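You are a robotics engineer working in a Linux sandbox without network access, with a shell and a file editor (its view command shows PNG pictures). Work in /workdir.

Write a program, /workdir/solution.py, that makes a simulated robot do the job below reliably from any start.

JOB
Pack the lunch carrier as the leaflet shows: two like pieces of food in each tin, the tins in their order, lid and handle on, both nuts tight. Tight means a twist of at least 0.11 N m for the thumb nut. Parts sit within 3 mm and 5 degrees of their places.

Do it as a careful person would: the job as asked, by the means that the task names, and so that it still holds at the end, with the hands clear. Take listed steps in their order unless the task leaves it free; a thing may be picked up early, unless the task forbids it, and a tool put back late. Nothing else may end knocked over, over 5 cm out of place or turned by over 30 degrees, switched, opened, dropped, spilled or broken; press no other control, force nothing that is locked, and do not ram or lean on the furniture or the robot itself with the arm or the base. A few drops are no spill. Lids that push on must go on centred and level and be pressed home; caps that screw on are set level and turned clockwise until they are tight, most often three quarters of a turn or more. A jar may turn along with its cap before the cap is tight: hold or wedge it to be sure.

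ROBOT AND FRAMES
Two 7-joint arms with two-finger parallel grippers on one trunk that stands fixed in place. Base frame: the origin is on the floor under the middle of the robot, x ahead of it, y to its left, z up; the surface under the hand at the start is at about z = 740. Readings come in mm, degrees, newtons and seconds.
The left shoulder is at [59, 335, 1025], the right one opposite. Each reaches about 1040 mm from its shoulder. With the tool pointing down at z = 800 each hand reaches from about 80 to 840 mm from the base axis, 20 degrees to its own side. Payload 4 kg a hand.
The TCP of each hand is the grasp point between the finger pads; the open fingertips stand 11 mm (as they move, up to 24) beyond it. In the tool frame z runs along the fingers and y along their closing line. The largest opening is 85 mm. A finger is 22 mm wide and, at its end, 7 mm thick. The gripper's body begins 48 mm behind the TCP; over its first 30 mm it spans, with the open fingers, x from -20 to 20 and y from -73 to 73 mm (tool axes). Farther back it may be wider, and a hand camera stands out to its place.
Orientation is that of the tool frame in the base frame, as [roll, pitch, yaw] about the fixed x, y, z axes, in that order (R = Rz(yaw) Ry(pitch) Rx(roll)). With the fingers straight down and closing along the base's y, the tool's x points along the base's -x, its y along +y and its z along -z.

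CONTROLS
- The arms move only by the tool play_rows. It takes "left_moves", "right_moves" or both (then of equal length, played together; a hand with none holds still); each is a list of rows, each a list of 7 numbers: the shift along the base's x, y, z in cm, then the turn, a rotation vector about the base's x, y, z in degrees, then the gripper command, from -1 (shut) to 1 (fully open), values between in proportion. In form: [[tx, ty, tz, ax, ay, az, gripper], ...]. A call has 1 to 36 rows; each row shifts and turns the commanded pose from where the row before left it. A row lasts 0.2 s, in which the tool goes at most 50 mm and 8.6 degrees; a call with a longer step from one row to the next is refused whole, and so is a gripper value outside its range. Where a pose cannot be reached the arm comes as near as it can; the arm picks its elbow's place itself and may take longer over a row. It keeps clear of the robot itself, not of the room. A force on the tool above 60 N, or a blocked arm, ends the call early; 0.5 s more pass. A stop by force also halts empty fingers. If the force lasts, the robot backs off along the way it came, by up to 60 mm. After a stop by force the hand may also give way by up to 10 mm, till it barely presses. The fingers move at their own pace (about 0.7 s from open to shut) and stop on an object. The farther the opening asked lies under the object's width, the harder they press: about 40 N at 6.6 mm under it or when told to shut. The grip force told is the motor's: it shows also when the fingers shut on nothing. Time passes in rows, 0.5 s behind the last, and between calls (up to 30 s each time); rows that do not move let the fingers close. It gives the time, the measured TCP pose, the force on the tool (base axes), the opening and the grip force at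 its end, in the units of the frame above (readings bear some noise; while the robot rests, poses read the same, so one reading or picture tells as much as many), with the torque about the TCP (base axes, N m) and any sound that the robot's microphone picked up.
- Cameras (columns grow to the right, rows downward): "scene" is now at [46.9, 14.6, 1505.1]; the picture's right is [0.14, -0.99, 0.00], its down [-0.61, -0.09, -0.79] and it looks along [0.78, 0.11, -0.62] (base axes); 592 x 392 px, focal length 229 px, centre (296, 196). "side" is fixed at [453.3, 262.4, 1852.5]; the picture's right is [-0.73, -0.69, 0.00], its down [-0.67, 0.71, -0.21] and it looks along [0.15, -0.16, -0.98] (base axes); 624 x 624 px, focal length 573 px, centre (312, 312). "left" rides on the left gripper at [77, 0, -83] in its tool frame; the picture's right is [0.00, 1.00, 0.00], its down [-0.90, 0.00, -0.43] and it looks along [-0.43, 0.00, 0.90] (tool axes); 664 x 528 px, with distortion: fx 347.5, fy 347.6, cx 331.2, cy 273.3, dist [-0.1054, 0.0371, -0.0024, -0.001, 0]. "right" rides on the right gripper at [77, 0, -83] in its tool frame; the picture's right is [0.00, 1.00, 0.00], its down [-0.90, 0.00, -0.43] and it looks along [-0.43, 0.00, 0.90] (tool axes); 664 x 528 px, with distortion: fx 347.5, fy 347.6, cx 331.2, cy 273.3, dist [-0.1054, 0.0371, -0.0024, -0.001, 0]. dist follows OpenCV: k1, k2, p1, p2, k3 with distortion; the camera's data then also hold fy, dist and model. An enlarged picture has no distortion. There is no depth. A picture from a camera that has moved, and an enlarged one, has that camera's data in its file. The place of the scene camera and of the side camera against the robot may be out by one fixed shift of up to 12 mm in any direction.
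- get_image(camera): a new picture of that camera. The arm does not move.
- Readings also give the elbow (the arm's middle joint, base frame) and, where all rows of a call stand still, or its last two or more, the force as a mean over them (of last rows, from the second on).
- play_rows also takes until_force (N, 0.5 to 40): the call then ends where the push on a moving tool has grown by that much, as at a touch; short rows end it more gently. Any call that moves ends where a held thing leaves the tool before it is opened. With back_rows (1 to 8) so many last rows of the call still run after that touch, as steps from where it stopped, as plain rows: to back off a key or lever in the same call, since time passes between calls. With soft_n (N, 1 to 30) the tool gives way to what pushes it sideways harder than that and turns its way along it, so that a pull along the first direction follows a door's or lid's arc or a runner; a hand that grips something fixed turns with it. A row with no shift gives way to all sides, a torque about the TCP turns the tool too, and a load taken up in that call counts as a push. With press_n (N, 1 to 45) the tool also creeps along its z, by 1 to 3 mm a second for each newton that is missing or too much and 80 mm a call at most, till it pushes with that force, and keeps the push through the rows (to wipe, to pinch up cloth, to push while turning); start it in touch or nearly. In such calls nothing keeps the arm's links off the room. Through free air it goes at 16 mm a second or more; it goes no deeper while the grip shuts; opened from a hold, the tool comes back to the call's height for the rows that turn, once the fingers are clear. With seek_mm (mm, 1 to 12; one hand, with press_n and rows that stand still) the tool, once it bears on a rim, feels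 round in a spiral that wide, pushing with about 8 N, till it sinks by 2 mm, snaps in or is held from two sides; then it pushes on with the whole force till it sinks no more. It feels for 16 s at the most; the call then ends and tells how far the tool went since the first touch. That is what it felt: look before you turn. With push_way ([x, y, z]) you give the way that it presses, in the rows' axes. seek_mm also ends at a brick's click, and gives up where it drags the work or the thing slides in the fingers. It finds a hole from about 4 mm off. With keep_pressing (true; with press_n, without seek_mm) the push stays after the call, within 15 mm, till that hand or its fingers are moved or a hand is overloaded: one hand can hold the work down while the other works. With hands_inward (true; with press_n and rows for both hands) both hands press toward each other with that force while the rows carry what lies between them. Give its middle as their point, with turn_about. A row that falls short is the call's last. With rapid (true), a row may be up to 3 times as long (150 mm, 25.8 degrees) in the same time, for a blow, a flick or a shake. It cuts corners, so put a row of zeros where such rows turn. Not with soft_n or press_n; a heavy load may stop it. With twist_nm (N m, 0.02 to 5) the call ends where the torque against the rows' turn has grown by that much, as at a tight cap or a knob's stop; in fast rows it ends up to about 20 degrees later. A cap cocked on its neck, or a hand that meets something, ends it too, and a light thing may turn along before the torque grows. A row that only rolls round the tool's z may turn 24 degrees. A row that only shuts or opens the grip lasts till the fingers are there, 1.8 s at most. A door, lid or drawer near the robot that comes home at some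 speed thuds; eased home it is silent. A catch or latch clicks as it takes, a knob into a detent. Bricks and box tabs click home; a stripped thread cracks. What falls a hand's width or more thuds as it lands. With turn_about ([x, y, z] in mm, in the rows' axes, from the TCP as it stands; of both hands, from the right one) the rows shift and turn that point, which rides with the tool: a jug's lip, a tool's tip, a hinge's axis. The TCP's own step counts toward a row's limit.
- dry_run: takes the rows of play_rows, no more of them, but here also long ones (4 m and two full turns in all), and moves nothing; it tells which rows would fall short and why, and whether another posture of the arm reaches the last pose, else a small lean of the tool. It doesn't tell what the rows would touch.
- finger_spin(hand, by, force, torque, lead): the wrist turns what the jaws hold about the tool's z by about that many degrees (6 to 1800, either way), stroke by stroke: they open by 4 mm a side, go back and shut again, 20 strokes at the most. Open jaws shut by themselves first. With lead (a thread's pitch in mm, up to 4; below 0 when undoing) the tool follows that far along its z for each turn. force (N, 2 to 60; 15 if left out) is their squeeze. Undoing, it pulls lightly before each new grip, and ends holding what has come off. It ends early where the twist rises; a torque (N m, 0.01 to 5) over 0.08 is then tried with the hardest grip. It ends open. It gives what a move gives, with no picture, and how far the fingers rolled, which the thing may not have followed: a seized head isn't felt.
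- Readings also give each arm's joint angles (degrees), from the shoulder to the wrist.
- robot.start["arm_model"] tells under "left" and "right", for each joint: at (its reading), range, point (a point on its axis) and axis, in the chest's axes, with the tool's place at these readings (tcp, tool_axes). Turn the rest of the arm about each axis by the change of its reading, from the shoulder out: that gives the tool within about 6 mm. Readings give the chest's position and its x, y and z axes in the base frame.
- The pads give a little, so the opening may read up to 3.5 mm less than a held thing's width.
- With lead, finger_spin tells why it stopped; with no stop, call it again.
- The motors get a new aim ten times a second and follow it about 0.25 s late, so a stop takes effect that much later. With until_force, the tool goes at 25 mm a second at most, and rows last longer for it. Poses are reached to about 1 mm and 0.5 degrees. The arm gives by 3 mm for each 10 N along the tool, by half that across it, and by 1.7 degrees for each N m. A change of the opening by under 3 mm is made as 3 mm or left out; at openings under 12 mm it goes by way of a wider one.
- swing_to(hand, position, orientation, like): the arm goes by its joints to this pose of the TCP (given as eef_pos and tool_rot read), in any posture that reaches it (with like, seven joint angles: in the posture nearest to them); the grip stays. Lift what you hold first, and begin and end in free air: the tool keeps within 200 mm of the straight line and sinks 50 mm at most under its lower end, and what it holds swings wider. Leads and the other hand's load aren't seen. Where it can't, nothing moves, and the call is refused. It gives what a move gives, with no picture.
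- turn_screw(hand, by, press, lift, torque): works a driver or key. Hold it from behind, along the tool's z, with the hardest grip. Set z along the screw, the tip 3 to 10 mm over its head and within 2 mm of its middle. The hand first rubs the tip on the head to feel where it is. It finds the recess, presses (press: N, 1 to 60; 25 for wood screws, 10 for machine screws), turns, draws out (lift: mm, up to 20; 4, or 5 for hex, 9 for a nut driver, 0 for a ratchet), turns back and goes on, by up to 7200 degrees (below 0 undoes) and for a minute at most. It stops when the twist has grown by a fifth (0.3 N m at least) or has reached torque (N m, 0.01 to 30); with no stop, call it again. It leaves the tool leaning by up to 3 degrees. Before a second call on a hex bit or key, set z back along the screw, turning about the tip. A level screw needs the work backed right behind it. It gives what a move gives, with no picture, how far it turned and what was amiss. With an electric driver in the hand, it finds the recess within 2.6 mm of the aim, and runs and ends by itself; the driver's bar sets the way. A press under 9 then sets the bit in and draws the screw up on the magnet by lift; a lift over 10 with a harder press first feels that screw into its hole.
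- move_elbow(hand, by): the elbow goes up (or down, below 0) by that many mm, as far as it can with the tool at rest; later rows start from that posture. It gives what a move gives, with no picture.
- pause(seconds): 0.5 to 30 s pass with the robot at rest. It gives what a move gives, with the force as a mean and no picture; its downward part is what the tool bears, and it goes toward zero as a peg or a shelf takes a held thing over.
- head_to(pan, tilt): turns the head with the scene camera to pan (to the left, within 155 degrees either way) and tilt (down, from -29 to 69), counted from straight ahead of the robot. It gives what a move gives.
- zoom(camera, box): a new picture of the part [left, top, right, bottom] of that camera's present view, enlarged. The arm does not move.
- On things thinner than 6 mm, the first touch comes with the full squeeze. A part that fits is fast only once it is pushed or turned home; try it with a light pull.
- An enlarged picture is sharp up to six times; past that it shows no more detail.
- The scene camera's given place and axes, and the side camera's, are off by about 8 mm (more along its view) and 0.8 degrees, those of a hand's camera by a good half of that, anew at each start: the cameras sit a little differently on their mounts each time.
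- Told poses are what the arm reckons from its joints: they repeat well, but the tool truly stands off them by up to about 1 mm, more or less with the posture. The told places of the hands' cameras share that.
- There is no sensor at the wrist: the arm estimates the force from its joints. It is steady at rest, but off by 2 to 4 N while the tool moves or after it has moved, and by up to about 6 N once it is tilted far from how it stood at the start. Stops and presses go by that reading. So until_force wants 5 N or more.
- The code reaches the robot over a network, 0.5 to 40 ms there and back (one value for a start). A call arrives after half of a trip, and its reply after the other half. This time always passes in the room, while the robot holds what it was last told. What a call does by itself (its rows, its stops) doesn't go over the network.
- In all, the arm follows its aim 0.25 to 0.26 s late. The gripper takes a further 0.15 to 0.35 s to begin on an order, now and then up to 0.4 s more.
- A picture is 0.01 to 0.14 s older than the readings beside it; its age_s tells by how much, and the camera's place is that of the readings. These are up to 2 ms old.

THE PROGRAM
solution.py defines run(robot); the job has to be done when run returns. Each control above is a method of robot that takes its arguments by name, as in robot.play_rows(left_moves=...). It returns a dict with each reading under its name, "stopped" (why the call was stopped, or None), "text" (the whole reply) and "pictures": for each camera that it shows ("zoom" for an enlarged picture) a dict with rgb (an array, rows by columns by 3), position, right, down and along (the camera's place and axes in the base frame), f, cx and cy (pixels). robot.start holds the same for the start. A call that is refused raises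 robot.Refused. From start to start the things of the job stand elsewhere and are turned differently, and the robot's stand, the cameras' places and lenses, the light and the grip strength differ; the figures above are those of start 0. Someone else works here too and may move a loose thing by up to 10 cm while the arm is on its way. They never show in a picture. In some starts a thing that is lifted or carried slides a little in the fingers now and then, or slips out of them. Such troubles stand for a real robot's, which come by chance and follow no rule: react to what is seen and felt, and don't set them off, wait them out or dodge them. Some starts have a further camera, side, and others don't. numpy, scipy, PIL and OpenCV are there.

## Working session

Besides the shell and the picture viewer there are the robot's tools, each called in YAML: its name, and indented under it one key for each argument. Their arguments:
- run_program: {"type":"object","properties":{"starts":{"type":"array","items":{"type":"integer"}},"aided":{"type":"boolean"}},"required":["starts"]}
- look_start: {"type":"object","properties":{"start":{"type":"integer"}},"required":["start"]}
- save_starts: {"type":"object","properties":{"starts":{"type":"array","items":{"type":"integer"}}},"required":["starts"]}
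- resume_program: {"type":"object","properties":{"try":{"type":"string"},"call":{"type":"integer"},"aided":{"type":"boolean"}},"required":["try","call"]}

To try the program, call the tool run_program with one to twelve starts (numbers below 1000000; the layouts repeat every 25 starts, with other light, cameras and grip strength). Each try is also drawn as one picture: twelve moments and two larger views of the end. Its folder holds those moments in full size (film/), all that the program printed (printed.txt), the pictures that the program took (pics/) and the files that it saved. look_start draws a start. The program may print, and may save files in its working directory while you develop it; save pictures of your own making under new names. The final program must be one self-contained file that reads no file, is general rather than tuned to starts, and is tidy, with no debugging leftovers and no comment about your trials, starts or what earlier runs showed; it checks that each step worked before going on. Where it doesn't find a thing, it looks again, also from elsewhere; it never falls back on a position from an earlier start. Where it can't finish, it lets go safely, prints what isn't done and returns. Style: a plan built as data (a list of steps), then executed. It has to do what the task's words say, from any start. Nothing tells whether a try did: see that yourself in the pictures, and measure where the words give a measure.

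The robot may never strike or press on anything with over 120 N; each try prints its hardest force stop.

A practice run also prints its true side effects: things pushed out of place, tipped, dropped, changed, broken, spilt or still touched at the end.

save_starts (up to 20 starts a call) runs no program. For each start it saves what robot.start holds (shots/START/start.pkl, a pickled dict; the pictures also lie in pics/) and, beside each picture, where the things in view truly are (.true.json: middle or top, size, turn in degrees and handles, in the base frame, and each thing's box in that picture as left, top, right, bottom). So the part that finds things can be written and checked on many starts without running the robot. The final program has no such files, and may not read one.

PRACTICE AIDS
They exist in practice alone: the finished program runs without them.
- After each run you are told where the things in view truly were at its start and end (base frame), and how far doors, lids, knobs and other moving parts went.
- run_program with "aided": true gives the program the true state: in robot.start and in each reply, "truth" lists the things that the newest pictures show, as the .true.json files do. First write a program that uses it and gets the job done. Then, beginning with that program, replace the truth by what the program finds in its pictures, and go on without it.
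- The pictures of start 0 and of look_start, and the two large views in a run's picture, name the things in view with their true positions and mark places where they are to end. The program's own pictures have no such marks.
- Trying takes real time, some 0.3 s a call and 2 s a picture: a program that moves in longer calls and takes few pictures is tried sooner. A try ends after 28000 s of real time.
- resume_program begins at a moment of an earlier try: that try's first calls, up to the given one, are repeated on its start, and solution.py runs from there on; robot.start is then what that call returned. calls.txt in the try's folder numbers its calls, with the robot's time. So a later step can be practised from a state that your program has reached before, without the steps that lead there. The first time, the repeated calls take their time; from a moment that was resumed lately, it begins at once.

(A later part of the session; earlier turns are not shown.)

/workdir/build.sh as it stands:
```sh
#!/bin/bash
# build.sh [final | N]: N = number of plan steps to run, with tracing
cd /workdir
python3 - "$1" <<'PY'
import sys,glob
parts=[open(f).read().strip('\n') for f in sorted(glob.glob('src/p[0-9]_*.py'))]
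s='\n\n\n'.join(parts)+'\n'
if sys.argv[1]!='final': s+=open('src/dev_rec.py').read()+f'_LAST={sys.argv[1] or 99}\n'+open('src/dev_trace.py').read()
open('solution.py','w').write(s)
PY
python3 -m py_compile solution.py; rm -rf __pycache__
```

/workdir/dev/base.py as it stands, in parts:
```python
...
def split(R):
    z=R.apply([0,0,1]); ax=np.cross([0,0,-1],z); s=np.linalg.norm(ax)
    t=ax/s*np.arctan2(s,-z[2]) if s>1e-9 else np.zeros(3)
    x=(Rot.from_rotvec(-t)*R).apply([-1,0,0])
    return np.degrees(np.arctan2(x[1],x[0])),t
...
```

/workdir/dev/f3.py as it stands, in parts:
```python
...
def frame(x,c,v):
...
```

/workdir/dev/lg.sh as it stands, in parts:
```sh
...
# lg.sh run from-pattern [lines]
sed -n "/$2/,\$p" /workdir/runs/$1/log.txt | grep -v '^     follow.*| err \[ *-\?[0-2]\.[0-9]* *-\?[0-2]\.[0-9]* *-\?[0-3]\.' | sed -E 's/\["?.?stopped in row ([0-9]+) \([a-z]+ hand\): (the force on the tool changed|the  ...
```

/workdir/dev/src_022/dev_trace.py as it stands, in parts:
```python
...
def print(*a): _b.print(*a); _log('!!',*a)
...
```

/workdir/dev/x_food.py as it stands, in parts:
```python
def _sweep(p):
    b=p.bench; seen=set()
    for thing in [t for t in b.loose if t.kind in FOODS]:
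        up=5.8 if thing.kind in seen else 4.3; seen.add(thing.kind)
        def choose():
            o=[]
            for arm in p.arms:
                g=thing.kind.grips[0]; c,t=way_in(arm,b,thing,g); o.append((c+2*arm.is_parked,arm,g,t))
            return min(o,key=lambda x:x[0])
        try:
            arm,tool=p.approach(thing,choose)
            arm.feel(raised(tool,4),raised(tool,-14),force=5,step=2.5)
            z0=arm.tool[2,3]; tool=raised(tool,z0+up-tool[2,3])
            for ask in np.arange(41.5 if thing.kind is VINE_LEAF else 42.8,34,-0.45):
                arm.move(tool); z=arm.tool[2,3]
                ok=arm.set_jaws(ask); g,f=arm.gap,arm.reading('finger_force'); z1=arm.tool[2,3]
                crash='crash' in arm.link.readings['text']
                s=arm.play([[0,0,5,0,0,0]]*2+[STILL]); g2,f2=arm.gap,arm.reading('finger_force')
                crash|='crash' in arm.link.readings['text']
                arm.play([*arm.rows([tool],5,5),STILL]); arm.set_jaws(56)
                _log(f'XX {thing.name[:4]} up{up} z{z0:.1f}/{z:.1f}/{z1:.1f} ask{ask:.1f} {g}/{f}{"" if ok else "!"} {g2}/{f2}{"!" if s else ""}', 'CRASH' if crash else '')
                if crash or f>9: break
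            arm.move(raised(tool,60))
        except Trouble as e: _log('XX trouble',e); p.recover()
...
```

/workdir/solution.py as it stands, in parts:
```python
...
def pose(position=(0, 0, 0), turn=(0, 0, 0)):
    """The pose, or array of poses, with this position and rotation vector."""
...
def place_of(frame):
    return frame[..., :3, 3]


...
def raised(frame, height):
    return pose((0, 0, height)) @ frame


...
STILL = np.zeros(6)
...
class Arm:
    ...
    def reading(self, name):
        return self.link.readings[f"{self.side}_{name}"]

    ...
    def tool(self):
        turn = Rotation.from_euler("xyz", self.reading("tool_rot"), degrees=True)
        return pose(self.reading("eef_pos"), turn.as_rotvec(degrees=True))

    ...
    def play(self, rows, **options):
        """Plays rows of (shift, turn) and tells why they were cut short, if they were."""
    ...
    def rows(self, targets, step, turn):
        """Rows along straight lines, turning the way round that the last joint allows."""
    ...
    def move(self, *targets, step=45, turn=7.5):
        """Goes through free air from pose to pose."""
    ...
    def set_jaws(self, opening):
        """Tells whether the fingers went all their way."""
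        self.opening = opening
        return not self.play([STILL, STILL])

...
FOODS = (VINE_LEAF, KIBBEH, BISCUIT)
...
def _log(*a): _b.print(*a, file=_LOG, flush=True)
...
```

```bash
cd /workdir; cat > dev/t13.py <<'E'
import glob,re
for kind in ('vine','kibb','bisc'):
  print('=====',kind)
  for d in sorted(glob.glob('runs/024_*')):
    cur=None
    for l in open(d+'/log.txt'):
        if l.startswith('XX '+kind):
            p=l.split()
            if p[2]!=cur:
                if cur: print(out)
                cur=p[2]; out=f'{d[14:]} {p[2]} {p[3]}:'
            f=float(p[5].rstrip('!').split('/')[1]); f2=float(p[6].rstrip('!').split('/')[1])
            if max(f,f2)>0.3 or '!' in l: out+=f' {p[4][3:]}>{p[5]}|{p[6].split("/")[1]}'+(' CRASH' if 'CRASH' in l else '')
    if cur: print(out)
E
python3 dev/t13.py; grep -h -E '^(colour|XX trouble)' runs/024_*/log.txt | head -20
```

```text
===== vine
1 up4.3 z764.0/768.0/768.1: 41.5>41.7/0.6|0.5 41.0>40.0/1.7|1.1 40.6>41.1/0.6|0.4 40.1>40.5/1.6|1.6 39.7>40.5/0.2!|0.6 39.2>39.6/0.7|0.9 38.8>39.3/1.7|0.7 38.3>38.8/1.6|1.3 37.9>34.0/17.0|0.1!
1 up5.8 z763.3/768.7/769.0: 41.5>41.7/0.5|0.2 41.0>41.7/0.9|0.2 40.6>41.1/0.8|0.7 40.1>40.5/0.6|1.1 39.7>40.5/0.2!|0.5 39.2>39.6/0.8|0.8 38.8>39.3/1.6|1.7 38.3>39.3/0.1!|0.9 37.9>38.4/0.5|0.8 37.4>38.1/1.6|1.9 37.0>37.6/2.1|1.7 36.5>37.2/2.2|1.8 36.1>36.7/2.3|2.3 35.6>36.4/2.3|2.4 35.2>36.4/3.4|2.7 34.7>36.0/2.6|2.8 34.3>38.8/0.0|8.6!
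10 up4.3 z763.9/768.5/768.4: 41.5>41.5/0.5|0.7 41.0>40.1/1.6|1.0 40.6>40.8/1.6|0.5 40.1>39.4/2.1|2.0 39.7>39.4/1.8|1.6 39.2>40.1/1.4|1.6 38.8>39.4/2.3|2.0 38.3>39.1/2.4|1.9 37.9>38.8/2.1|2.7 37.4>38.4/2.4|2.7 37.0>38.1/2.9|3.0 36.5>38.1/3.3|3.2 36.1>37.7/3.3|2.6 35.6>36.4/5.2|4.6 35.2>36.4/5.7|5.4 34.7>35.7/5.7|6.3 34.3>31.3/24.0|0.3!
10 up5.8 z764.0/769.5/769.6: 41.5>41.5/0.3|0.5 41.0>41.5/0.3|0.6 40.6>41.1/1.0|0.6 40.1>40.5/1.7|0.7 39.7>39.4/1.2|1.5 39.2>39.4/1.6|1.0 38.8>39.1/1.9|2.2 38.3>38.4/2.3|2.3 37.9>38.8/2.1|1.9 37.4>38.4/3.1|2.4 37.0>38.1/2.9|2.4 36.5>38.1/2.5|2.9 36.1>36.7/3.4|3.6 35.6>36.7/4.2|4.0 35.2>36.7/3.7|3.5 34.7>36.0/5.9|5.2 34.3>36.4/5.6|4.4
2 up4.3 z763.6/767.7/767.6: 41.5>42.3/0.4|0.3 41.0>41.7/0.7|0.2 40.6>40.8/0.9|0.9 40.1>40.8/0.6!|0.4 39.7>40.5/1.5|1.6 39.2>39.9/1.8|2.9 38.8>39.6/1.5|1.2 38.3>39.3/1.8|1.7 37.9>39.3/2.2|1.8 37.4>38.7/2.3|2.0 37.0>38.1/3.0|2.8 36.5>38.4/2.6|2.6 36.1>37.5/2.7|2.9 35.6>37.5/2.6|3.2 35.2>37.2/4.0|3.8 34.7>36.9/4.7|3.8 34.3>36.9/4.2|4.5
2 up5.8 z763.7/769.2/769.2: 41.5>42.0/0.7|0.4 41.0>41.7/0.5!|0.2 40.6>41.1/0.5|0.7 40.1>40.8/0.6!|1.0 39.7>40.8/1.6|1.3 39.2>40.5/1.7|2.0 38.8>39.9/2.2|1.3 38.3>39.6/2.1|1.4 37.9>39.6/2.2|1.7 37.4>39.3/1.9|2.0 37.0>38.4/2.8|3.3 36.5>38.7/3.1|2.4 36.1>38.1/3.3|2.9 35.6>37.5/3.6|3.4 35.2>37.2/4.5|4.4 34.7>37.2/5.1|3.5 34.3>36.9/5.0|4.6
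4 up4.3 z763.0/767.5/767.5: 41.5>41.9/0.3|0.9 41.0>41.5/0.7|0.1 40.6>40.9/1.2|1.1 40.1>40.9/0.7!|0.4 39.7>40.3/1.4|1.1 39.2>40.0/1.8|1.4 38.8>39.7/1.6|1.5 38.3>39.1/2.1|1.3 37.9>39.1/2.0|1.6 37.4>38.8/2.1|1.8 37.0>38.8/2.3|1.7 36.5>38.1/3.3|2.1 36.1>38.1/2.7|1.9 35.6>37.2/3.0|2.7 35.2>37.5/2.7|2.9 34.7>36.9/2.9|2.8 34.3>36.3/3.5|3.6
4 up5.8 z763.3/768.9/769.0: 41.5>41.5/0.1|0.8 41.0>37.2/12.2|0.0!
5 up4.3 z763.2/767.6/767.6: 41.5>42.0/0.7|0.4 41.0>41.7/0.8|0.9 40.6>40.8/0.2!|0.2 40.1>40.5/1.0|1.3 39.7>40.5/1.9!|0.8 39.2>39.6/1.5|1.1 38.8>39.3/1.5|1.8 38.3>39.3/2.0|1.6 37.9>38.8/2.1|1.4 37.4>38.8/2.5|2.4 37.0>37.6/2.8|3.1 36.5>38.1/3.4|2.8 36.1>37.2/3.1|3.5 35.6>36.7/3.7|4.1 35.2>37.2/3.4|3.5 34.7>36.7/4.0|3.8 34.3>36.4/4.6|3.8
5 up5.8 z763.3/769.4/769.3: 41.0>41.7/0.1!|0.8 40.6>41.1/0.9|0.6 40.1>40.5/1.3!|1.6 39.7>40.0/1.9|1.5 39.2>40.0/1.1|1.6 38.8>40.0/1.5|1.2 38.3>39.6/2.2|1.5 37.9>39.3/1.7|1.9 37.4>39.3/2.4|2.0 37.0>38.1/3.3|2.9 36.5>38.4/3.0|2.9 36.1>38.4/3.1|2.6 35.6>37.6/3.6|3.8 35.2>37.2/3.7|4.2 34.7>36.4/4.7|4.8 34.3>35.5/9.0|3.6
6 up4.3 z763.6/767.8/767.8: 41.5>42.0/0.6|0.0 41.0>41.2/0.7|1.0 40.6>39.6/1.0|0.6 40.1>39.6/1.6|1.2 39.7>39.1/1.5|2.1 39.2>39.1/1.4|1.7 38.8>39.6/1.6|1.7 38.3>39.1/2.2|1.2 37.9>38.9/2.4|1.7 37.4>37.2/4.1|2.7 37.0>36.0/4.3|4.5 36.5>37.6/3.0|2.7 36.1>37.2/2.8|2.5 35.6>35.5/4.9|5.4 35.2>35.5/5.1|4.6 34.7>36.4/3.7|3.6 34.3>34.8/0.5!|1.0
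6 up5.8 z764.5/770.3/770.2: 41.0>41.5/0.4|0.4 40.6>40.8/1.0|0.6 40.1>40.0/1.4|0.9 39.7>40.0/0.4|0.6 39.2>40.0/0.1!|0.4 38.8>37.6/1.2|1.0 38.3>38.9/1.1|0.0 37.9>37.9/0.9|1.2 37.4>37.2/1.4|1.8 37.0>37.6/1.1|1.3 36.5>37.2/1.7|1.4 36.1>36.0/2.9|2.7 35.6>36.4/2.0|1.8 35.2>36.0/2.1|2.7 34.7>35.5/3.3|2.1 34.3>35.2/3.1|3.1
===== kibb
1 up4.3 z763.1/768.0/768.0: 42.3>42.3/0.6|0.1 41.9>42.8/0.8|0.7 41.4>42.3/1.7|1.4 41.0>42.0/2.7|2.3 40.5>42.0/3.3|3.4 40.1>41.7/5.9|5.9 39.6>41.7/4.1|3.9 39.2>41.7/5.7|5.9 38.7>41.1/7.0|6.5 38.3>41.1/8.2|7.5 37.8>40.8/10.1|9.9
1 up5.8 z763.3/768.7/768.8: 41.9>42.0/0.7|0.8 41.4>42.3/0.1|0.7 41.0>41.7/0.0|0.8 40.5>41.1/2.9|3.1 40.1>41.1/2.6|2.5 39.6>39.6/25.6|0.1!
10 up4.3 z764.2/768.2/768.1: 42.3>42.5/0.2|0.7 41.4>42.5/1.7|2.3 41.0>42.2/2.7|2.1 40.5>41.5/2.7|3.3 40.1>41.1/5.8|5.3 39.6>41.1/5.2|5.0 39.2>41.1/6.8|7.2 38.7>40.8/7.8|7.6 38.3>40.8/10.3|9.9
10 up5.8 z764.0/769.5/769.5: 41.0>41.5/1.4|2.1 40.5>44.5/0.1!|0.7 39.6>40.8/1.5|1.6 39.2>40.5/2.7|3.3 38.7>39.4/6.6|6.4 38.3>39.4/4.6|4.8 37.8>39.4/8.1|6.8 37.4>39.1/7.0|7.5 36.9>39.1/7.5|8.8 36.5>39.1/13.1|13.7
2 up4.3 z763.6/767.7/767.7: 42.3>42.3/0.4|0.1 41.9>42.3/0.4|0.3 41.4>42.0/1.3|1.1 41.0>42.0/1.6|2.5 40.5>42.0/2.1|1.7 40.1>42.0/2.2|2.6 39.6>41.7/4.1|3.5 39.2>41.1/4.1|3.9 38.7>41.1/4.7|4.6 38.3>41.1/4.7|4.8 37.8>40.8/6.3|6.3 37.4>40.8/7.2|6.4 36.9>40.8/7.4|6.8 36.5>40.8/8.5|8.3 36.0>40.5/9.6|9.3
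2 up5.8 z763.5/769.5/769.5: 42.3>42.3/0.5|0.0 41.4>42.0/0.9|0.0 41.0>41.7/1.2|1.6 40.5>41.1/2.0|1.7 40.1>41.1/2.1|1.9 39.6>41.1/2.3|2.5 39.2>40.8/3.5|3.7 38.7>40.8/4.4|4.5 38.3>40.8/4.8|4.9 37.8>40.5/5.3|5.4 37.4>40.8/7.3|8.0 36.9>40.5/6.8|7.3 36.5>39.9/8.6|8.4 36.0>40.5/8.0|8.3 35.6>39.9/9.4|8.7
4 up4.3 z762.9/767.7/767.6: 42.3>42.5/1.3|0.3 41.9>42.8/0.3|0.7 41.4>41.9/0.9|0.9 41.0>41.9/1.7|1.8 40.5>41.9/2.0|1.3 40.1>41.9/2.5|2.5 39.6>41.5/3.4|3.5 39.2>41.2/4.6|4.3 38.7>41.2/4.8|4.6 38.3>41.2/5.0|4.9 37.8>40.9/5.7|6.1 37.4>40.9/6.5|6.8 36.9>40.9/6.9|6.8 36.5>40.3/8.1|8.4 36.0>40.3/9.6|9.4
4 up5.8 z763.2/768.7/768.7: 41.9>41.5/0.4|0.0 41.4>41.9/0.5|0.2 41.0>41.5/0.8|1.2 40.5>41.5/1.6|2.5 40.1>41.2/1.3|0.9 39.6>41.2/2.2|2.8 39.2>40.9/3.1|3.2 38.7>40.9/5.1|5.1 38.3>40.9/3.9|3.9 37.8>40.3/3.4|3.5 37.4>40.0/5.4|5.7 36.9>40.3/7.1|6.6 36.5>40.3/6.7|7.2 36.0>40.0/8.5|8.9 35.6>40.0/8.7|9.0 35.1>40.0/10.2|10.1
5 up4.3 z763.5/767.7/767.7: 41.4>42.0/0.8|1.0 41.0>42.0/2.4|1.7 40.5>41.7/2.4|2.1 40.1>50.3/0.0!|0.0 39.6>41.1/4.7|4.4 39.2>41.1/4.6|4.7 38.7>41.1/6.3|6.6 38.3>40.5/6.2|6.2 37.8>40.8/9.1|8.5
5 up5.8 z763.3/768.8/768.7: 41.4>42.3/0.5|0.0 41.0>41.7/1.0|0.2 40.5>41.7/1.8|1.4 40.1>41.7/2.4|3.4 39.6>41.1/3.6|3.5 39.2>40.8/5.0|4.5 38.7>41.1/5.3|5.4 38.3>40.8/5.9|6.9 37.8>40.5/8.8|8.7 37.4>40.5/9.1|8.7
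6 up4.3 z764.4/768.5/768.5: 42.3>42.4/0.6|0.8 41.9>42.4/1.3|1.5 41.4>42.4/0.6|0.8 41.0>38.4/25.8|0.1!
6 up5.8 z764.6/770.2/770.2: 41.0>41.5/1.0|0.8 40.5>41.2/2.4|1.9 40.1>41.5/4.4|5.0 39.6>39.6/28.8|0.0!
===== bisc
1 up4.3 z763.1/767.5/767.5: 41.0>42.0/2.0|2.7 40.5>42.0/3.2|3.3 40.1>42.0/6.6|6.4 39.6>42.0/7.2|6.6 39.2>42.0/7.1|7.0 38.7>42.0/10.1|9.7
1 up5.8 z763.2/768.6/768.5: 41.0>42.0/2.7|2.4 40.5>41.7/3.2|3.7 40.1>41.7/4.3|4.3 39.6>42.0/6.9|7.4 39.2>41.7/6.4|6.8 38.7>41.7/9.9|9.6
10 up4.3 z763.9/767.8/768.0: 41.9>42.5/1.4|1.6 41.4>42.5/3.3|3.5 41.0>42.5/3.3|3.4 40.5>42.5/5.4|5.7 40.1>42.5/10.5|10.5
10 up5.8 z763.6/770.1/770.1: 41.9>42.5/0.9|0.9 41.4>42.5/2.9|3.0 41.0>42.5/3.7|3.6 40.5>42.5/4.3|4.8 40.1>42.5/7.0|6.2 39.6>42.5/7.9|7.8 39.2>42.5/11.9|12.0
2 up4.3 z763.7/767.5/767.4: 41.9>42.3/1.4|1.0 41.4>42.0/2.1|1.6 41.0>42.3/2.8|2.2 40.5>42.3/2.2|2.1 40.1>42.0/4.1|4.6 39.6>42.0/5.0|4.5 39.2>42.0/4.4|4.7 38.7>42.0/7.2|7.0 38.3>42.0/7.3|7.7 37.8>42.0/9.3|9.0
2 up5.8 z763.4/768.7/768.8: 41.4>42.3/1.8|1.7 41.0>42.0/0.5|1.3 40.5>42.0/2.2|2.7 40.1>42.0/4.3|4.1 39.6>42.0/4.4|4.7 39.2>42.0/5.0|4.8 38.7>42.0/6.7|7.3 38.3>42.0/6.9|7.2 37.8>42.0/7.0|7.5 37.4>42.0/9.5|8.9
4 up4.3 z763.1/767.4/767.3: 41.9>41.9/0.7|0.8 41.0>41.9/1.8|1.7 40.5>41.9/2.1|2.2 40.1>41.9/4.2|4.1 39.6>41.9/4.2|4.5 39.2>41.9/4.0|4.3 38.7>41.9/6.4|6.0 38.3>41.9/7.0|6.9 37.8>41.9/8.8|8.6 37.4>41.9/9.1|9.2
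4 up5.8 z762.8/769.2/769.2: 41.4>41.9/1.4|1.7 41.0>41.9/2.2|1.9 40.5>42.5/1.8|2.1 40.1>41.9/3.8|3.5 39.6>41.9/4.3|4.0 39.2>41.9/5.1|5.0 38.7>41.9/5.5|6.0 38.3>41.9/7.3|7.5 37.8>41.9/8.1|8.3 37.4>41.9/9.1|9.3
5 up4.3 z763.3/767.5/767.7: 42.3>42.3/1.2|0.2 41.9>42.3/0.6|0.1 41.4>42.3/2.3|1.5 41.0>42.3/3.0|2.6 40.5>42.3/6.1|5.4 40.1>42.3/4.8|4.8 39.6>42.3/7.3|8.3 39.2>42.3/7.1|7.4 38.7>42.3/10.8|10.5
5 up5.8 z763.4/769.5/769.6: 41.9>42.3/0.4|1.0 41.4>42.3/2.1|1.9 41.0>42.3/2.5|2.1 40.5>42.3/3.1|3.7 40.1>42.3/4.9|5.1 39.6>42.0/5.3|4.8 39.2>42.3/8.0|7.7 38.7>42.3/7.8|8.3 38.3>42.3/10.3|10.2
6 up4.3 z764.6/768.9/768.8: 41.4>42.0/2.5|2.5 41.0>42.0/3.6|3.2 40.5>42.0/3.7|3.8 40.1>42.0/8.5|7.9 39.6>42.0/7.8|7.8 39.2>42.0/13.9|13.5
6 up5.8 z764.6/770.3/770.3: 41.4>41.5/1.3|1.5 40.5>41.5/3.3|3.6 40.1>41.5/5.1|4.9 39.6>42.0/7.8|6.8 39.2>41.5/10.6|11.2
colour vine leaf [119.  116.5  77.5]
```

```bash
cd /workdir && f(){ grep -B5 -F "$2" runs/024_start$1/log.txt | sed -E "s/\['stopped in row ([0-9]+).*(held thing left).*/STOP\1 \2/; s/ Tz [-0-9.]+//; s/ j7 [-0-9.]+//" | cut -c1-140; echo; }; f 1 '34.0/17.0'; f 1 '39.6/25.6'; f 4 '37.2/12.2'; f 6 '38.4/25.8'; f 6 '39.6/28.8'; f 10 '31.3/24.0';  f 5 '50.3/0.0'; f 10 '44.5/0.1'; f 1 '38.8/0.0'
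```

```text
  #71 l 115.3 n2 [629.2 -29.6 767.4] [-179.9    0.2  -45.1] [-1.2 -1.4  0.5] g 56.4 0.0  
  #72 l 117.1 n2 [629.2 -29.5 768.6] [179.8  -0.2 -45.1] [-1.3 -0.5  1.8] g 34.0 17.0  
  #73 l 118.0 n3 [629.7 -29.4 778.6] [179.8  -0.3 -45.1] [-1.  -0.3 -0.6] g 39.3 0.1  STOP3 held thing left
  #74 l 119.9 n4 [628.8 -29.8 768.9] [-179.9    0.2  -45. ] [ 0.1 -0.2  2.5] g 32.5 11.4  
  #75 l 121.0 n2 [628.5 -29.7 767.5] [-179.9    0.3  -45. ] [ 0.8 -1.1  1.6] g 55.9 0.1  
XX vine up4.3 z764.0/767.4/768.6 ask37.9 34.0/17.0 39.3/0.1! 

  #334 r 461.0 n2 [559.  -28.4 768.9] [-179.9   -0.1   29.9] [ 0.6 -1.2  0.2] g 55.9 0.0  
  #335 r 463.0 n2 [559.8 -28.1 769.1] [179.7   0.4  29.9] [-0.5 -1.   1.3] g 39.6 25.6  
  #336 r 463.9 n3 [559.8 -27.9 779.5] [179.7   0.3  29.9] [-1.8 -1.9 -0.4] g 39.6 0.1  STOP3 held thing left
  #337 r 465.3 n4 [559.5 -28.2 768.9] [-179.8    0.2   29.9] [-0.6 -0.9 -0.2] g 40.0 0.1  
  #338 r 466.8 n2 [559.4 -28.1 769. ] [-180.    -0.3   29.9] [-0.6 -0.4 -0.6] g 55.9 0.1  
XX kibb up5.8 z763.3/768.9/769.1 ask39.6 39.6/25.6 39.6/0.1! 

  #287 l 396.1 n2 [590.6  49.9 769.2] [-179.9    0.    30. ] [0.1 0.6 1.8] g 56.4 0.0  
  #288 l 397.2 n2 [590.7  50.  770. ] [-179.8    0.    30. ] [0.  0.6 3.3] g 37.2 12.2  
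  #289 l 398.1 n3 [590.5  49.9 779.8] [-179.8    0.    30. ] [-1.3  0.8  0.3] g 41.2 0.0  STOP3 held thing left
  #290 l 399.4 n4 [590.3  50.  768.8] [-179.8    0.    30. ] [-1.2  0.3  1.5] g 41.5 0.9  
  #291 l 400.9 n2 [590.3  50.2 768.6] [-179.8    0.    30. ] [-1.2  0.6  0.9] g 55.5 0.0  
XX vine up5.8 z763.3/769.2/770.0 ask41.0 37.2/12.2 41.2/0.0! 

  #143 r 213.7 n2 [646.6 -69.6 768.6] [180.    0.   29.9] [-0.4 -0.5  0.2] g 56.4 0.3  
  #144 r 215.2 n2 [646.5 -69.6 769.4] [180.   -0.1  29.9] [-0.9 -1.   2.2] g 38.4 25.8  
  #145 r 216.4 n3 [646.1 -70.2 778.2] [-179.9    0.4   29.9] [ 0.8 -0.4  0.9] g 40.0 0.1  STOP2 held thing left
  #146 r 217.5 n3 [646.4 -69.8 769.8] [-179.9   -0.2   29.9] [0.3 0.  4. ] g 40.4 1.3  
  #147 r 218.8 n2 [646.4 -69.7 768.7] [-179.9   -0.1   29.9] [-1.1 -0.8  1.5] g 56.4 0.0  
XX kibb up4.3 z764.4/768.6/769.4 ask41.0 38.4/25.8 40.0/0.1! 

  #334 r 455.8 n2 [576.7   5.9 770.3] [-179.9    0.    30.3] [ 0.3 -1.2  1.9] g 55.9 0.2  
  #335 r 457.1 n2 [576.7   5.9 770.3] [-179.9    0.    30.3] [ 0.3 -1.5  1.9] g 39.6 28.8  
  #336 r 458.0 n3 [576.    5.2 781. ] [-179.9    0.    30.3] [-0.2  0.3 -0.7] g 49.2 0.0  STOP3 held thing left
  #337 r 459.3 n4 [576.4   6.1 770.3] [-179.9    0.    30.3] [ 1.3 -0.3  1.2] g 40.0 0.1  
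  #338 r 460.6 n2 [576.4   6.1 770.4] [-179.9    0.    29.8] [1.1 0.4 0.2] g 55.9 0.0  
XX kibb up5.8 z764.6/770.3/770.3 ask39.6 39.6/28.8 49.2/0.0! 

  #111 l 161.1 n2 [ 505.  -147.3  767.7] [-179.9   -0.3   30.1] [-0.9 -0.7 -0.7] g 56.1 0.1  
  #112 l 162.3 n2 [ 504.9 -147.4  769.1] [-179.9   -0.4   30.1] [-1.1 -0.2  2. ] g 31.3 24.0  
  #113 l 163.1 n3 [ 505.5 -146.9  777.3] [-179.9   -0.4   30.1] [ 0.2  0.1 -1. ] g 34.7 0.3  STOP3 held thing left
  #114 l 164.9 n3 [ 505.  -146.1  766.4] [-179.8    0.1   30. ] [-0.2 -0.3 -0.9] g 44.5 1.0  
  #115 l 166.2 n2 [ 505.2 -146.4  768. ] [-179.9    0.    30.1] [-0.3 -0.7 -0.7] g 56.4 0.1  
XX vine up4.3 z763.9/767.7/769.1 ask34.3 31.3/24.0 34.7/0.3! 

  #153 r 224.2 n2 [631.5 -97.4 767.2] [-179.9    0.2   30. ] [0.4 0.  0.8] g 56.4 0.1  
  #154 r 226.3 n2 [630.9 -97.1 767.3] [-180.    -0.2   30. ] [-0.4  0.5  0.1] g 50.3 0.0  STOP2 held thing left
  #155 r 227.9 n3 [630.6 -97.5 777.8] [-180.    -0.2   30. ] [-0.2  1.1 -0.6] g 40.8 0.0  
  #156 r 229.9 n4 [632.3 -96.4 769.7] [-179.9   -0.1   30. ] [-0.8  0.3  4.2] g 40.8 3.3  
  #157 r 231.2 n2 [631.3 -96.8 767.8] [-179.9   -0.1   30. ] [-0.7  0.2  1.5] g 56.4 0.1  
XX kibb up4.3 z763.5/767.2/767.3 ask40.1 50.3/0.0! 40.8/0.0 

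  #344 l 460.0 n2 [534.1   1.3 769.4] [179.9  -0.3 -44.6] [-0.1  0.7 -1. ] g 56.1 0.0  
  #345 l 461.7 n2 [534.1   1.2 769.5] [179.9  -0.3 -44.6] [ 0.   0.3 -1.3] g 44.5 0.1  STOP2 held thing left
  #346 l 462.8 n3 [533.8   1.4 779.3] [179.9  -0.3 -44.6] [ 0.  -1.  -1.7] g 40.8 0.7  
  #347 l 463.9 n3 [534.9   1.2 769.5] [-180.     0.   -44.9] [ 0.3 -0.5 -1.6] g 40.8 0.6  
  #348 l 465.2 n2 [534.9   1.2 769.5] [-180.     0.   -44.9] [ 0.5 -0.8 -1.3] g 55.8 0.0  
XX kibb up5.8 z764.0/769.4/769.5 ask40.5 44.5/0.1! 40.8/0.7 

  #287 r 399.7 n2 [ 555.  -177.5  769.7] [-179.9   -0.1   29.9] [0.  0.2 0.2] g 55.6 0.0  
  #288 r 401.6 n2 [ 554.4 -177.4  769.2] [-179.9   -0.1   30.2] [-0.3 -1.3 -0.7] g 38.8 0.0  
  #289 r 402.2 n3 [ 554.7 -177.5  772.8] [-179.9   -0.1   30.2] [-1.  -1.3 -1.1] g 37.2 8.6  STOP1 held thing left
  #290 r 403.4 n2 [ 554.9 -177.7  769.8] [-179.9   -0.3   30.3] [-1.5 -0.9  1.6] g 35.2 2.5  STOP2 held thing left
  #291 r 404.7 n2 [ 554.9 -177.7  769.8] [-179.9   -0.3   30.3] [-1.  -1.6 -1.1] g 55.6 0.0  
XX vine up5.8 z763.3/769.7/769.2 ask34.3 38.8/0.0 37.2/8.6! 
```

```bash
cd /workdir && python3 - <<'E'
s=open('dev/x_food.py').read()
a=s.index("            for ask in np.arange"); b=s.index("            arm.move(raised(tool,60))")
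s=s[:a]+'''            mode='ABC'[(k0+count)%3]; rng=np.random.default_rng(count)
            ask={'vine':(38.3,35.5),'kibb':(41,38.7),'bisc':(41,39.6)}[thing.name[:4]][mode!='A']
            arm.move(tool); out=[]
            for i in range(24):
                if mode=='C': arm.set_jaws(43.5)
                ok=arm.set_jaws(ask); g,f=arm.gap,arm.reading('finger_force')
                crash='crash' in arm.link.readings['text']
                s=arm.play([[0,0,8,0,0,0],STILL,[0,0,-8,0,0,0],STILL]); g2,f2=arm.gap,arm.reading('finger_force')
                crash|='crash' in arm.link.readings['text']
                if s: arm.move(tool)
                arm.opening=56
                arm.play([STILL,*arm.rows([tool@pose((0,rng.uniform(-1,1),0))],5,5)])
                out.append((g,f,ok,g2,f2,not s,crash))
                if crash: break
            _log('XX',repr((thing.name[:4],mode,[round(float(v)) for v in place_of(thing.frame)[:2]],out)))
'''+s[b:]
s=s.replace("for thing in [t for t in b.loose if t.kind in FOODS]:","k0=int(b.carrier.frame[0,3]*7)\n    for count,thing in enumerate([t for t in b.loose if t.kind in FOODS]):").replace("up=5.8 if thing.kind in seen else 4.3; seen.add(thing.kind)","up=4.4")
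s=s.replace("mode='ABC'[(k0+count)%3]","mode='ABC'[(k0+count+count//3)%3]")
open('dev/x_food2.py','w').write(s)
E
./build.sh; cat dev/x_food2.py >> solution.py; python3 -m py_compile solution.py
```

```text
(no output)
```

run_program:
  starts: [0,1,2,3,4,5,6,10]
  aided: true

```text
start 0: the program ran to its end; ended at 797 s after 555 calls; force stops 0; side effects: lc food0b broken; picture: runs/025_start0/film.png
truly, at the start (base frame, mm): carrier frame middle [735.0, 100.0, 813.0], turned -90.0 degrees; green tin middle [587.0, 306.0, 760.0], turned -75.0 degrees; stuffed vine leaf middle [575.0, -245.0, 755.0], turned -10.0 degrees; stuffed vine leaf middle [645.0, -95.0, 755.0], turned 30.0 degrees; red tin middle [618.0, 531.0, 760.0], turned 19.0 degrees; kibbeh dome middle [575.0, -95.0, 757.0], turned -90.0 degrees; kibbeh dome middle [645.0, -170.0, 757.0], turned 70.0 degrees; yellow tin middle [836.0, 301.0, 760.0], turned -78.0 degrees; semolina biscuit middle [575.0, -170.0, 755.0], turned -50.0 degrees; semolina biscuit middle [645.0, -245.0, 755.0], turned 110.0 degrees; carrier lid middle [827.0, -78.0, 754.0], turned 79.0 degrees; carrier handle middle [854.0, -225.0, 771.0], turned -28.0 degrees; thumb nut middle [706.0, 338.0, 748.0], turned -123.0 degrees; thumb nut middle [619.0, 68.0, 748.0], turned -17.0 degrees; blue platter middle [610.0, -170.0, 746.0], turned -90.0 degrees
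truly, at the end (base frame, mm): carrier frame middle [735.0, 100.0, 813.0], turned -90.0 degrees; green tin middle [587.0, 306.0, 760.0], turned -75.0 degrees; stuffed vine leaf middle [575.0, -245.0, 755.0], turned -14.0 degrees; stuffed vine leaf middle [645.0, -96.0, 755.0], turned 35.0 degrees; red tin middle [618.0, 531.0, 760.0], turned 19.0 degrees; kibbeh dome middle [573.0, -96.0, 757.0], turned -87.0 degrees; kibbeh dome middle [645.0, -170.0, 757.0], turned 74.0 degrees; yellow tin middle [836.0, 301.0, 760.0], turned -78.0 degrees; semolina biscuit middle [573.0, -172.0, 755.0], turned -51.0 degrees; semolina biscuit middle [645.0, -246.0, 755.0], turned 105.0 degrees; carrier lid middle [827.0, -78.0, 754.0], turned 79.0 degrees; carrier handle middle [854.0, -225.0, 771.0], turned -28.0 degrees; thumb nut middle [706.0, 338.0, 748.0], turned -123.0 degrees; thumb nut middle [619.0, 68.0, 748.0], turned -17.0 degrees; blue platter middle [610.0, -170.0, 746.0], turned -90.0 degrees
The lunch carrier is packed.

start 1: the program ran to its end; ended at 809 s after 556 calls; force stops 0; side effects: lc food0b broken; picture: runs/025_start1/film.png
truly, at the start (base frame, mm): carrier frame middle [721.0, 180.0, 813.0], turned -61.0 degrees; green tin middle [574.0, 401.0, 760.0], turned -85.0 degrees; stuffed vine leaf middle [555.0, -178.0, 755.0], turned -12.0 degrees; stuffed vine leaf middle [629.0, -30.0, 755.0], turned 28.0 degrees; red tin middle [690.0, 658.0, 760.0], turned -162.0 degrees; kibbeh dome middle [560.0, -28.0, 757.0], turned -92.0 degrees; kibbeh dome middle [627.0, -105.0, 757.0], turned 68.0 degrees; yellow tin middle [747.0, 434.0, 760.0], turned -108.0 degrees; semolina biscuit middle [557.0, -103.0, 755.0],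 turned -52.0 degrees; semolina biscuit middle [625.0, -180.0, 755.0], turned 108.0 degrees; carrier lid middle [849.0, -28.0, 754.0], turned -88.0 degrees; carrier handle middle [848.0, -189.0, 771.0], turned -164.0 degrees; thumb nut middle [576.0, 101.0, 748.0], turned -66.0 degrees; thumb nut middle [556.0, 171.0, 748.0], turned 121.0 degrees; blue platter middle [592.0, -104.0, 746.0], turned -92.0 degrees
truly, at the end (base frame, mm): carrier frame middle [721.0, 180.0, 813.0], turned -61.0 degrees; green tin middle [574.0, 401.0, 760.0], turned -85.0 degrees; stuffed vine leaf middle [555.0, -177.0, 755.0], turned -18.0 degrees; stuffed vine leaf middle [632.0, -29.0, 755.0], turned 22.0 degrees; red tin middle [690.0, 658.0, 760.0], turned -162.0 degrees; kibbeh dome middle [558.0, -30.0, 757.0], turned -87.0 degrees; kibbeh dome middle [628.0, -105.0, 757.0], turned 74.0 degrees; yellow tin middle [747.0, 434.0, 760.0], turned -108.0 degrees; semolina biscuit middle [557.0, -104.0, 755.0], turned -51.0 degrees; semolina biscuit middle [627.0, -180.0, 755.0], turned 111.0 degrees; carrier lid middle [849.0, -28.0, 754.0], turned -88.0 degrees; carrier handle middle [848.0, -189.0, 771.0], turned -164.0 degrees; thumb nut middle [576.0, 101.0, 748.0], turned -66.0 degrees; thumb nut middle [556.0, 171.0, 748.0], turned 121.0 degrees; blue platter middle [592.0, -104.0, 746.0], turned -92.0 degrees
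The lunch carrier is packed.

start 2: the program ran to its end; ended at 793 s after 554 calls; force stops 0; side effects: none; picture: runs/025_start2/film.png
truly, at the start (base frame, mm): carrier frame middle [661.0, 85.0, 813.0], turned -94.0 degrees; green tin middle [562.0, 278.0, 760.0], turned -92.0 degrees; stuffed vine leaf middle [509.0, -240.0, 755.0], turned -22.0 degrees; stuffed vine leaf middle [609.0, -108.0, 755.0], turned 18.0 degrees; red tin middle [741.0, 512.0, 760.0], turned -111.0 degrees; kibbeh dome middle [541.0, -94.0, 757.0], turned -102.0 degrees; kibbeh dome middle [593.0, -182.0, 757.0], turned 58.0 degrees; yellow tin middle [771.0, 290.0, 760.0], turned -110.0 degrees; semolina biscuit middle [525.0, -167.0, 755.0], turned -62.0 degrees; semolina biscuit middle [577.0, -255.0, 755.0], turned 98.0 degrees; carrier lid middle [760.0, -94.0, 754.0], turned -104.0 degrees; carrier handle middle [775.0, -271.0, 771.0], turned -10.0 degrees; thumb nut middle [553.0, 64.0, 748.0], turned -42.0 degrees; thumb nut middle [519.0, 126.0, 748.0], turned 8.0 degrees; blue platter middle [559.0, -174.0, 746.0], turned -102.0 degrees
truly, at the end (base frame, mm): carrier frame middle [661.0, 85.0, 813.0], turned -94.0 degrees; green tin middle [562.0, 278.0, 760.0], turned -92.0 degrees; stuffed vine leaf middle [506.0, -241.0, 755.0], turned -15.0 degrees; stuffed vine leaf middle [610.0, -109.0, 755.0], turned 18.0 degrees; red tin middle [741.0, 512.0, 760.0], turned -111.0 degrees; kibbeh dome middle [541.0, -94.0, 757.0], turned -108.0 degrees; kibbeh dome middle [593.0, -182.0, 757.0], turned 60.0 degrees; yellow tin middle [771.0, 290.0, 760.0], turned -110.0 degrees; semolina biscuit middle [526.0, -167.0, 755.0], turned -66.0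 degrees; semolina biscuit middle [575.0, -254.0, 755.0], turned 96.0 degrees; carrier lid middle [760.0, -94.0, 754.0], turned -104.0 degrees; carrier handle middle [775.0, -271.0, 771.0], turned -10.0 degrees; thumb nut middle [553.0, 64.0, 748.0], turned -42.0 degrees; thumb nut middle [519.0, 126.0, 748.0], turned 8.0 degrees; blue platter middle [559.0, -174.0, 746.0], turned -102.0 degrees
The lunch carrier is packed.

start 3: the program ran to its end; ended at 815 s after 553 calls; force stops 0; side effects: none; picture: runs/025_start3/film.png
truly, at the start (base frame, mm): carrier frame middle [779.0, 191.0, 813.0], turned -168.0 degrees; green tin middle [580.0, 438.0, 760.0], turned -86.0 degrees; stuffed vine leaf middle [608.0, -140.0, 755.0], turned 1.0 degrees; stuffed vine leaf middle [649.0, 20.0, 755.0], turned 41.0 degrees; red tin middle [709.0, 641.0, 760.0], turned 149.0 degrees; kibbeh dome middle [581.0, 7.0, 757.0], turned -79.0 degrees; kibbeh dome middle [663.0, -54.0, 757.0], turned 81.0 degrees; yellow tin middle [788.0, 422.0, 760.0], turned -88.0 degrees; semolina biscuit middle [594.0, -67.0, 755.0], turned -39.0 degrees; semolina biscuit middle [677.0, -128.0, 755.0], turned 121.0 degrees; carrier lid middle [841.0, 2.0, 754.0], turned -145.0 degrees; carrier handle middle [625.0, -253.0, 771.0], turned 169.0 degrees; thumb nut middle [619.0, 134.0, 748.0], turned 92.0 degrees; thumb nut middle [595.0, 263.0, 748.0], turned -7.0 degrees; blue platter middle [629.0, -60.0, 746.0], turned -79.0 degrees
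truly, at the end (base frame, mm): carrier frame middle [779.0, 191.0, 813.0], turned -168.0 degrees; green tin middle [580.0, 438.0, 760.0], turned -86.0 degrees; stuffed vine leaf middle [605.0, -143.0, 755.0], turned 0.0 degrees; stuffed vine leaf middle [647.0, 17.0, 755.0], turned 36.0 degrees; red tin middle [709.0, 641.0, 760.0], turned 149.0 degrees; kibbeh dome middle [581.0, 7.0, 757.0], turned -75.0 degrees; kibbeh dome middle [662.0, -54.0, 757.0], turned 75.0 degrees; yellow tin middle [788.0, 422.0, 760.0], turned -88.0 degrees; semolina biscuit middle [592.0, -69.0, 755.0], turned -33.0 degrees; semolina biscuit middle [674.0, -127.0, 755.0], turned 123.0 degrees; carrier lid middle [841.0, 2.0, 754.0], turned -145.0 degrees; carrier handle middle [625.0, -253.0, 771.0], turned 169.0 degrees; thumb nut middle [619.0, 134.0, 748.0], turned 92.0 degrees; thumb nut middle [595.0, 263.0, 748.0], turned -7.0 degrees; blue platter middle [629.0, -60.0, 746.0], turned -79.0 degrees
The lunch carrier is packed.

start 4: the program ran to its end; ended at 806 s after 561 calls; force stops 0; side effects: none; picture: runs/025_start4/film.png
truly, at the start (base frame, mm): carrier frame middle [697.0, 290.0, 813.0], turned 109.0 degrees; green tin middle [530.0, 391.0, 760.0], turned 92.0 degrees; stuffed vine leaf middle [510.0, -95.0, 755.0], turned -14.0 degrees; stuffed vine leaf middle [589.0, 50.0, 755.0], turned 26.0 degrees; red tin middle [639.0, 697.0, 760.0], turned -154.0 degrees; kibbeh dome middle [519.0, 55.0, 757.0], turned -94.0 degrees; kibbeh dome middle [584.0, -25.0, 757.0], turned 66.0 degrees; yellow tin middle [712.0, 499.0, 760.0], turned -174.0 degrees; semolina biscuit middle [514.0, -20.0, 755.0], turned -54.0 degrees; semolina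 biscuit middle [580.0, -99.0, 755.0], turned 106.0 degrees; carrier lid middle [786.0, 40.0, 754.0], turned -98.0 degrees; carrier handle middle [727.0, -173.0, 771.0], turned -135.0 degrees; thumb nut middle [557.0, 179.0, 748.0], turned -47.0 degrees; thumb nut middle [836.0, 186.0, 748.0], turned 142.0 degrees; blue platter middle [549.0, -22.0, 746.0], turned -94.0 degrees
truly, at the end (base frame, mm): carrier frame middle [697.0, 290.0, 813.0], turned 109.0 degrees; green tin middle [530.0, 391.0, 760.0], turned 92.0 degrees; stuffed vine leaf middle [509.0, -96.0, 755.0], turned -18.0 degrees; stuffed vine leaf middle [589.0, 50.0, 755.0], turned 31.0 degrees; red tin middle [639.0, 697.0, 760.0], turned -154.0 degrees; kibbeh dome middle [518.0, 55.0, 757.0], turned -90.0 degrees; kibbeh dome middle [581.0, -23.0, 757.0], turned 69.0 degrees; yellow tin middle [712.0, 499.0, 760.0], turned -174.0 degrees; semolina biscuit middle [530.0, 5.0, 755.0], turned -51.0 degrees; semolina biscuit middle [580.0, -101.0, 755.0], turned 111.0 degrees; carrier lid middle [786.0, 40.0, 754.0], turned -98.0 degrees; carrier handle middle [727.0, -173.0, 771.0], turned -135.0 degrees; thumb nut middle [557.0, 179.0, 748.0], turned -47.0 degrees; thumb nut middle [836.0, 186.0, 748.0], turned 142.0 degrees; blue platter middle [549.0, -22.0, 746.0], turned -94.0 degrees
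The lunch carrier is packed.

start 5: the program ran to its end; ended at 818 s after 555 calls; force stops 0; side effects: none; picture: runs/025_start5/film.png
truly, at the start (base frame, mm): carrier frame middle [734.0, 169.0, 813.0], turned -8.0 degrees; green tin middle [600.0, 350.0, 760.0], turned -87.0 degrees; stuffed vine leaf middle [569.0, -179.0, 755.0], turned -4.0 degrees; stuffed vine leaf middle [624.0, -23.0, 755.0], turned 36.0 degrees; red tin middle [694.0, 558.0, 760.0], turned 95.0 degrees; kibbeh dome middle [554.0, -30.0, 757.0], turned -84.0 degrees; kibbeh dome middle [632.0, -97.0, 757.0], turned 76.0 degrees; yellow tin middle [775.0, 353.0, 760.0], turned -80.0 degrees; semolina biscuit middle [562.0, -104.0, 755.0], turned -44.0 degrees; semolina biscuit middle [639.0, -172.0, 755.0], turned 116.0 degrees; carrier lid middle [783.0, -51.0, 754.0], turned 165.0 degrees; carrier handle middle [639.0, -301.0, 771.0], turned 9.0 degrees; thumb nut middle [577.0, 521.0, 748.0], turned -161.0 degrees; thumb nut middle [738.0, -161.0, 748.0], turned -42.0 degrees; blue platter middle [597.0, -101.0, 746.0], turned -84.0 degrees
truly, at the end (base frame, mm): carrier frame middle [734.0, 169.0, 813.0], turned -8.0 degrees; green tin middle [600.0, 350.0, 760.0], turned -87.0 degrees; stuffed vine leaf middle [570.0, -179.0, 755.0], turned 0.0 degrees; stuffed vine leaf middle [625.0, -20.0, 755.0], turned 36.0 degrees; red tin middle [694.0, 558.0, 760.0], turned 95.0 degrees; kibbeh dome middle [556.0, -29.0, 757.0], turned -90.0 degrees; kibbeh dome middle [630.0, -98.0, 757.0], turned 75.0 degrees; yellow tin middle [775.0, 353.0, 760.0], turned -80.0 degrees; semolina biscuit middle [560.0, -105.0, 755.0], turned -48.0 degrees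; semolina biscuit middle [639.0, -173.0, 755.0], turned 114.0 degrees; carrier lid middle [783.0, -51.0, 754.0], turned 165.0 degrees; carrier handle middle [639.0, -301.0, 771.0], turned 9.0 degrees; thumb nut middle [577.0, 521.0, 748.0], turned -161.0 degrees; thumb nut middle [738.0, -161.0, 748.0], turned -42.0 degrees; blue platter middle [597.0, -101.0, 746.0], turned -84.0 degrees
The lunch carrier is packed.

start 6: the program ran to its end; ended at 796 s after 553 calls; force stops 0; side effects: lc food0a broken; lc food0b broken; lc food1a broken; picture: runs/025_start6/film.png
truly, at the start (base frame, mm): carrier frame middle [717.0, 183.0, 813.0], turned 157.0 degrees; green tin middle [621.0, 417.0, 760.0], turned -77.0 degrees; stuffed vine leaf middle [575.0, -145.0, 755.0], turned -10.0 degrees; stuffed vine leaf middle [645.0, 5.0, 755.0], turned 30.0 degrees; red tin middle [686.0, 676.0, 760.0], turned -135.0 degrees; kibbeh dome middle [575.0, 5.0, 757.0], turned -90.0 degrees; kibbeh dome middle [645.0, -70.0, 757.0], turned 70.0 degrees; yellow tin middle [788.0, 417.0, 760.0], turned -83.0 degrees; semolina biscuit middle [575.0, -70.0, 755.0], turned -50.0 degrees; semolina biscuit middle [645.0, -145.0, 755.0], turned 110.0 degrees; carrier lid middle [816.0, -12.0, 754.0], turned -100.0 degrees; carrier handle middle [860.0, -161.0, 771.0], turned -144.0 degrees; thumb nut middle [536.0, 155.0, 748.0], turned -39.0 degrees; thumb nut middle [566.0, 99.0, 748.0], turned 45.0 degrees; blue platter middle [610.0, -70.0, 746.0], turned -90.0 degrees
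truly, at the end (base frame, mm): carrier frame middle [717.0, 183.0, 813.0], turned 157.0 degrees; green tin middle [621.0, 417.0, 760.0], turned -77.0 degrees; stuffed vine leaf middle [572.0, -147.0, 755.0], turned -11.0 degrees; stuffed vine leaf middle [646.0, 5.0, 755.0], turned 36.0 degrees; red tin middle [686.0, 676.0, 760.0], turned -135.0 degrees; kibbeh dome middle [575.0, 4.0, 757.0], turned -90.0 degrees; kibbeh dome middle [645.0, -70.0, 757.0], turned 74.0 degrees; yellow tin middle [788.0, 417.0, 760.0], turned -83.0 degrees; semolina biscuit middle [573.0, -72.0, 755.0], turned -51.0 degrees; semolina biscuit middle [646.0, -145.0, 755.0], turned 111.0 degrees; carrier lid middle [816.0, -12.0, 754.0], turned -100.0 degrees; carrier handle middle [860.0, -161.0, 771.0], turned -144.0 degrees; thumb nut middle [536.0, 155.0, 748.0], turned -39.0 degrees; thumb nut middle [566.0, 99.0, 748.0], turned 45.0 degrees; blue platter middle [610.0, -70.0, 746.0], turned -90.0 degrees
The lunch carrier is packed.

start 10: the program ran to its end; ended at 786 s after 555 calls; force stops 0; side effects: lc food0a broken; picture: runs/025_start10/film.png
truly, at the start (base frame, mm): carrier frame middle [752.0, 165.0, 813.0], turned -3.0 degrees; green tin middle [547.0, 361.0, 760.0], turned -84.0 degrees; stuffed vine leaf middle [506.0, -146.0, 755.0], turned -21.0 degrees; stuffed vine leaf middle [604.0, -12.0, 755.0], turned 19.0 degrees; red tin middle [753.0, 555.0, 760.0], turned 98.0 degrees; kibbeh dome middle [535.0, 1.0, 757.0], turned -101.0 degrees; kibbeh dome middle [589.0, -86.0, 757.0], turned 59.0 degrees; yellow tin middle [797.0, 347.0, 760.0], turned -87.0 degrees; semolina biscuit middle [521.0, -72.0, 755.0], turned -61.0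 degrees; semolina biscuit middle [575.0, -159.0, 755.0], turned 99.0 degrees; carrier lid middle [749.0, -66.0, 754.0], turned -95.0 degrees; carrier handle middle [750.0, -301.0, 771.0], turned 79.0 degrees; thumb nut middle [467.0, 149.0, 748.0], turned 64.0 degrees; thumb nut middle [698.0, 300.0, 748.0], turned 3.0 degrees; blue platter middle [555.0, -79.0, 746.0], turned -101.0 degrees
truly, at the end (base frame, mm): carrier frame middle [752.0, 165.0, 813.0], turned -3.0 degrees; green tin middle [547.0, 361.0, 760.0], turned -84.0 degrees; stuffed vine leaf middle [506.0, -145.0, 755.0], turned -15.0 degrees; stuffed vine leaf middle [605.0, -12.0, 755.0], turned 21.0 degrees; red tin middle [753.0, 555.0, 760.0], turned 98.0 degrees; kibbeh dome middle [533.0, 0.0, 757.0], turned -105.0 degrees; kibbeh dome middle [588.0, -84.0, 757.0], turned 55.0 degrees; yellow tin middle [797.0, 347.0, 760.0], turned -87.0 degrees; semolina biscuit middle [516.0, -76.0, 755.0], turned -66.0 degrees; semolina biscuit middle [575.0, -159.0, 755.0], turned 100.0 degrees; carrier lid middle [749.0, -66.0, 754.0], turned -95.0 degrees; carrier handle middle [750.0, -301.0, 771.0], turned 79.0 degrees; thumb nut middle [467.0, 149.0, 748.0], turned 64.0 degrees; thumb nut middle [698.0, 300.0, 748.0], turned 3.0 degrees; blue platter middle [555.0, -79.0, 746.0], turned -101.0 degrees
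The lunch carrier is packed.
```

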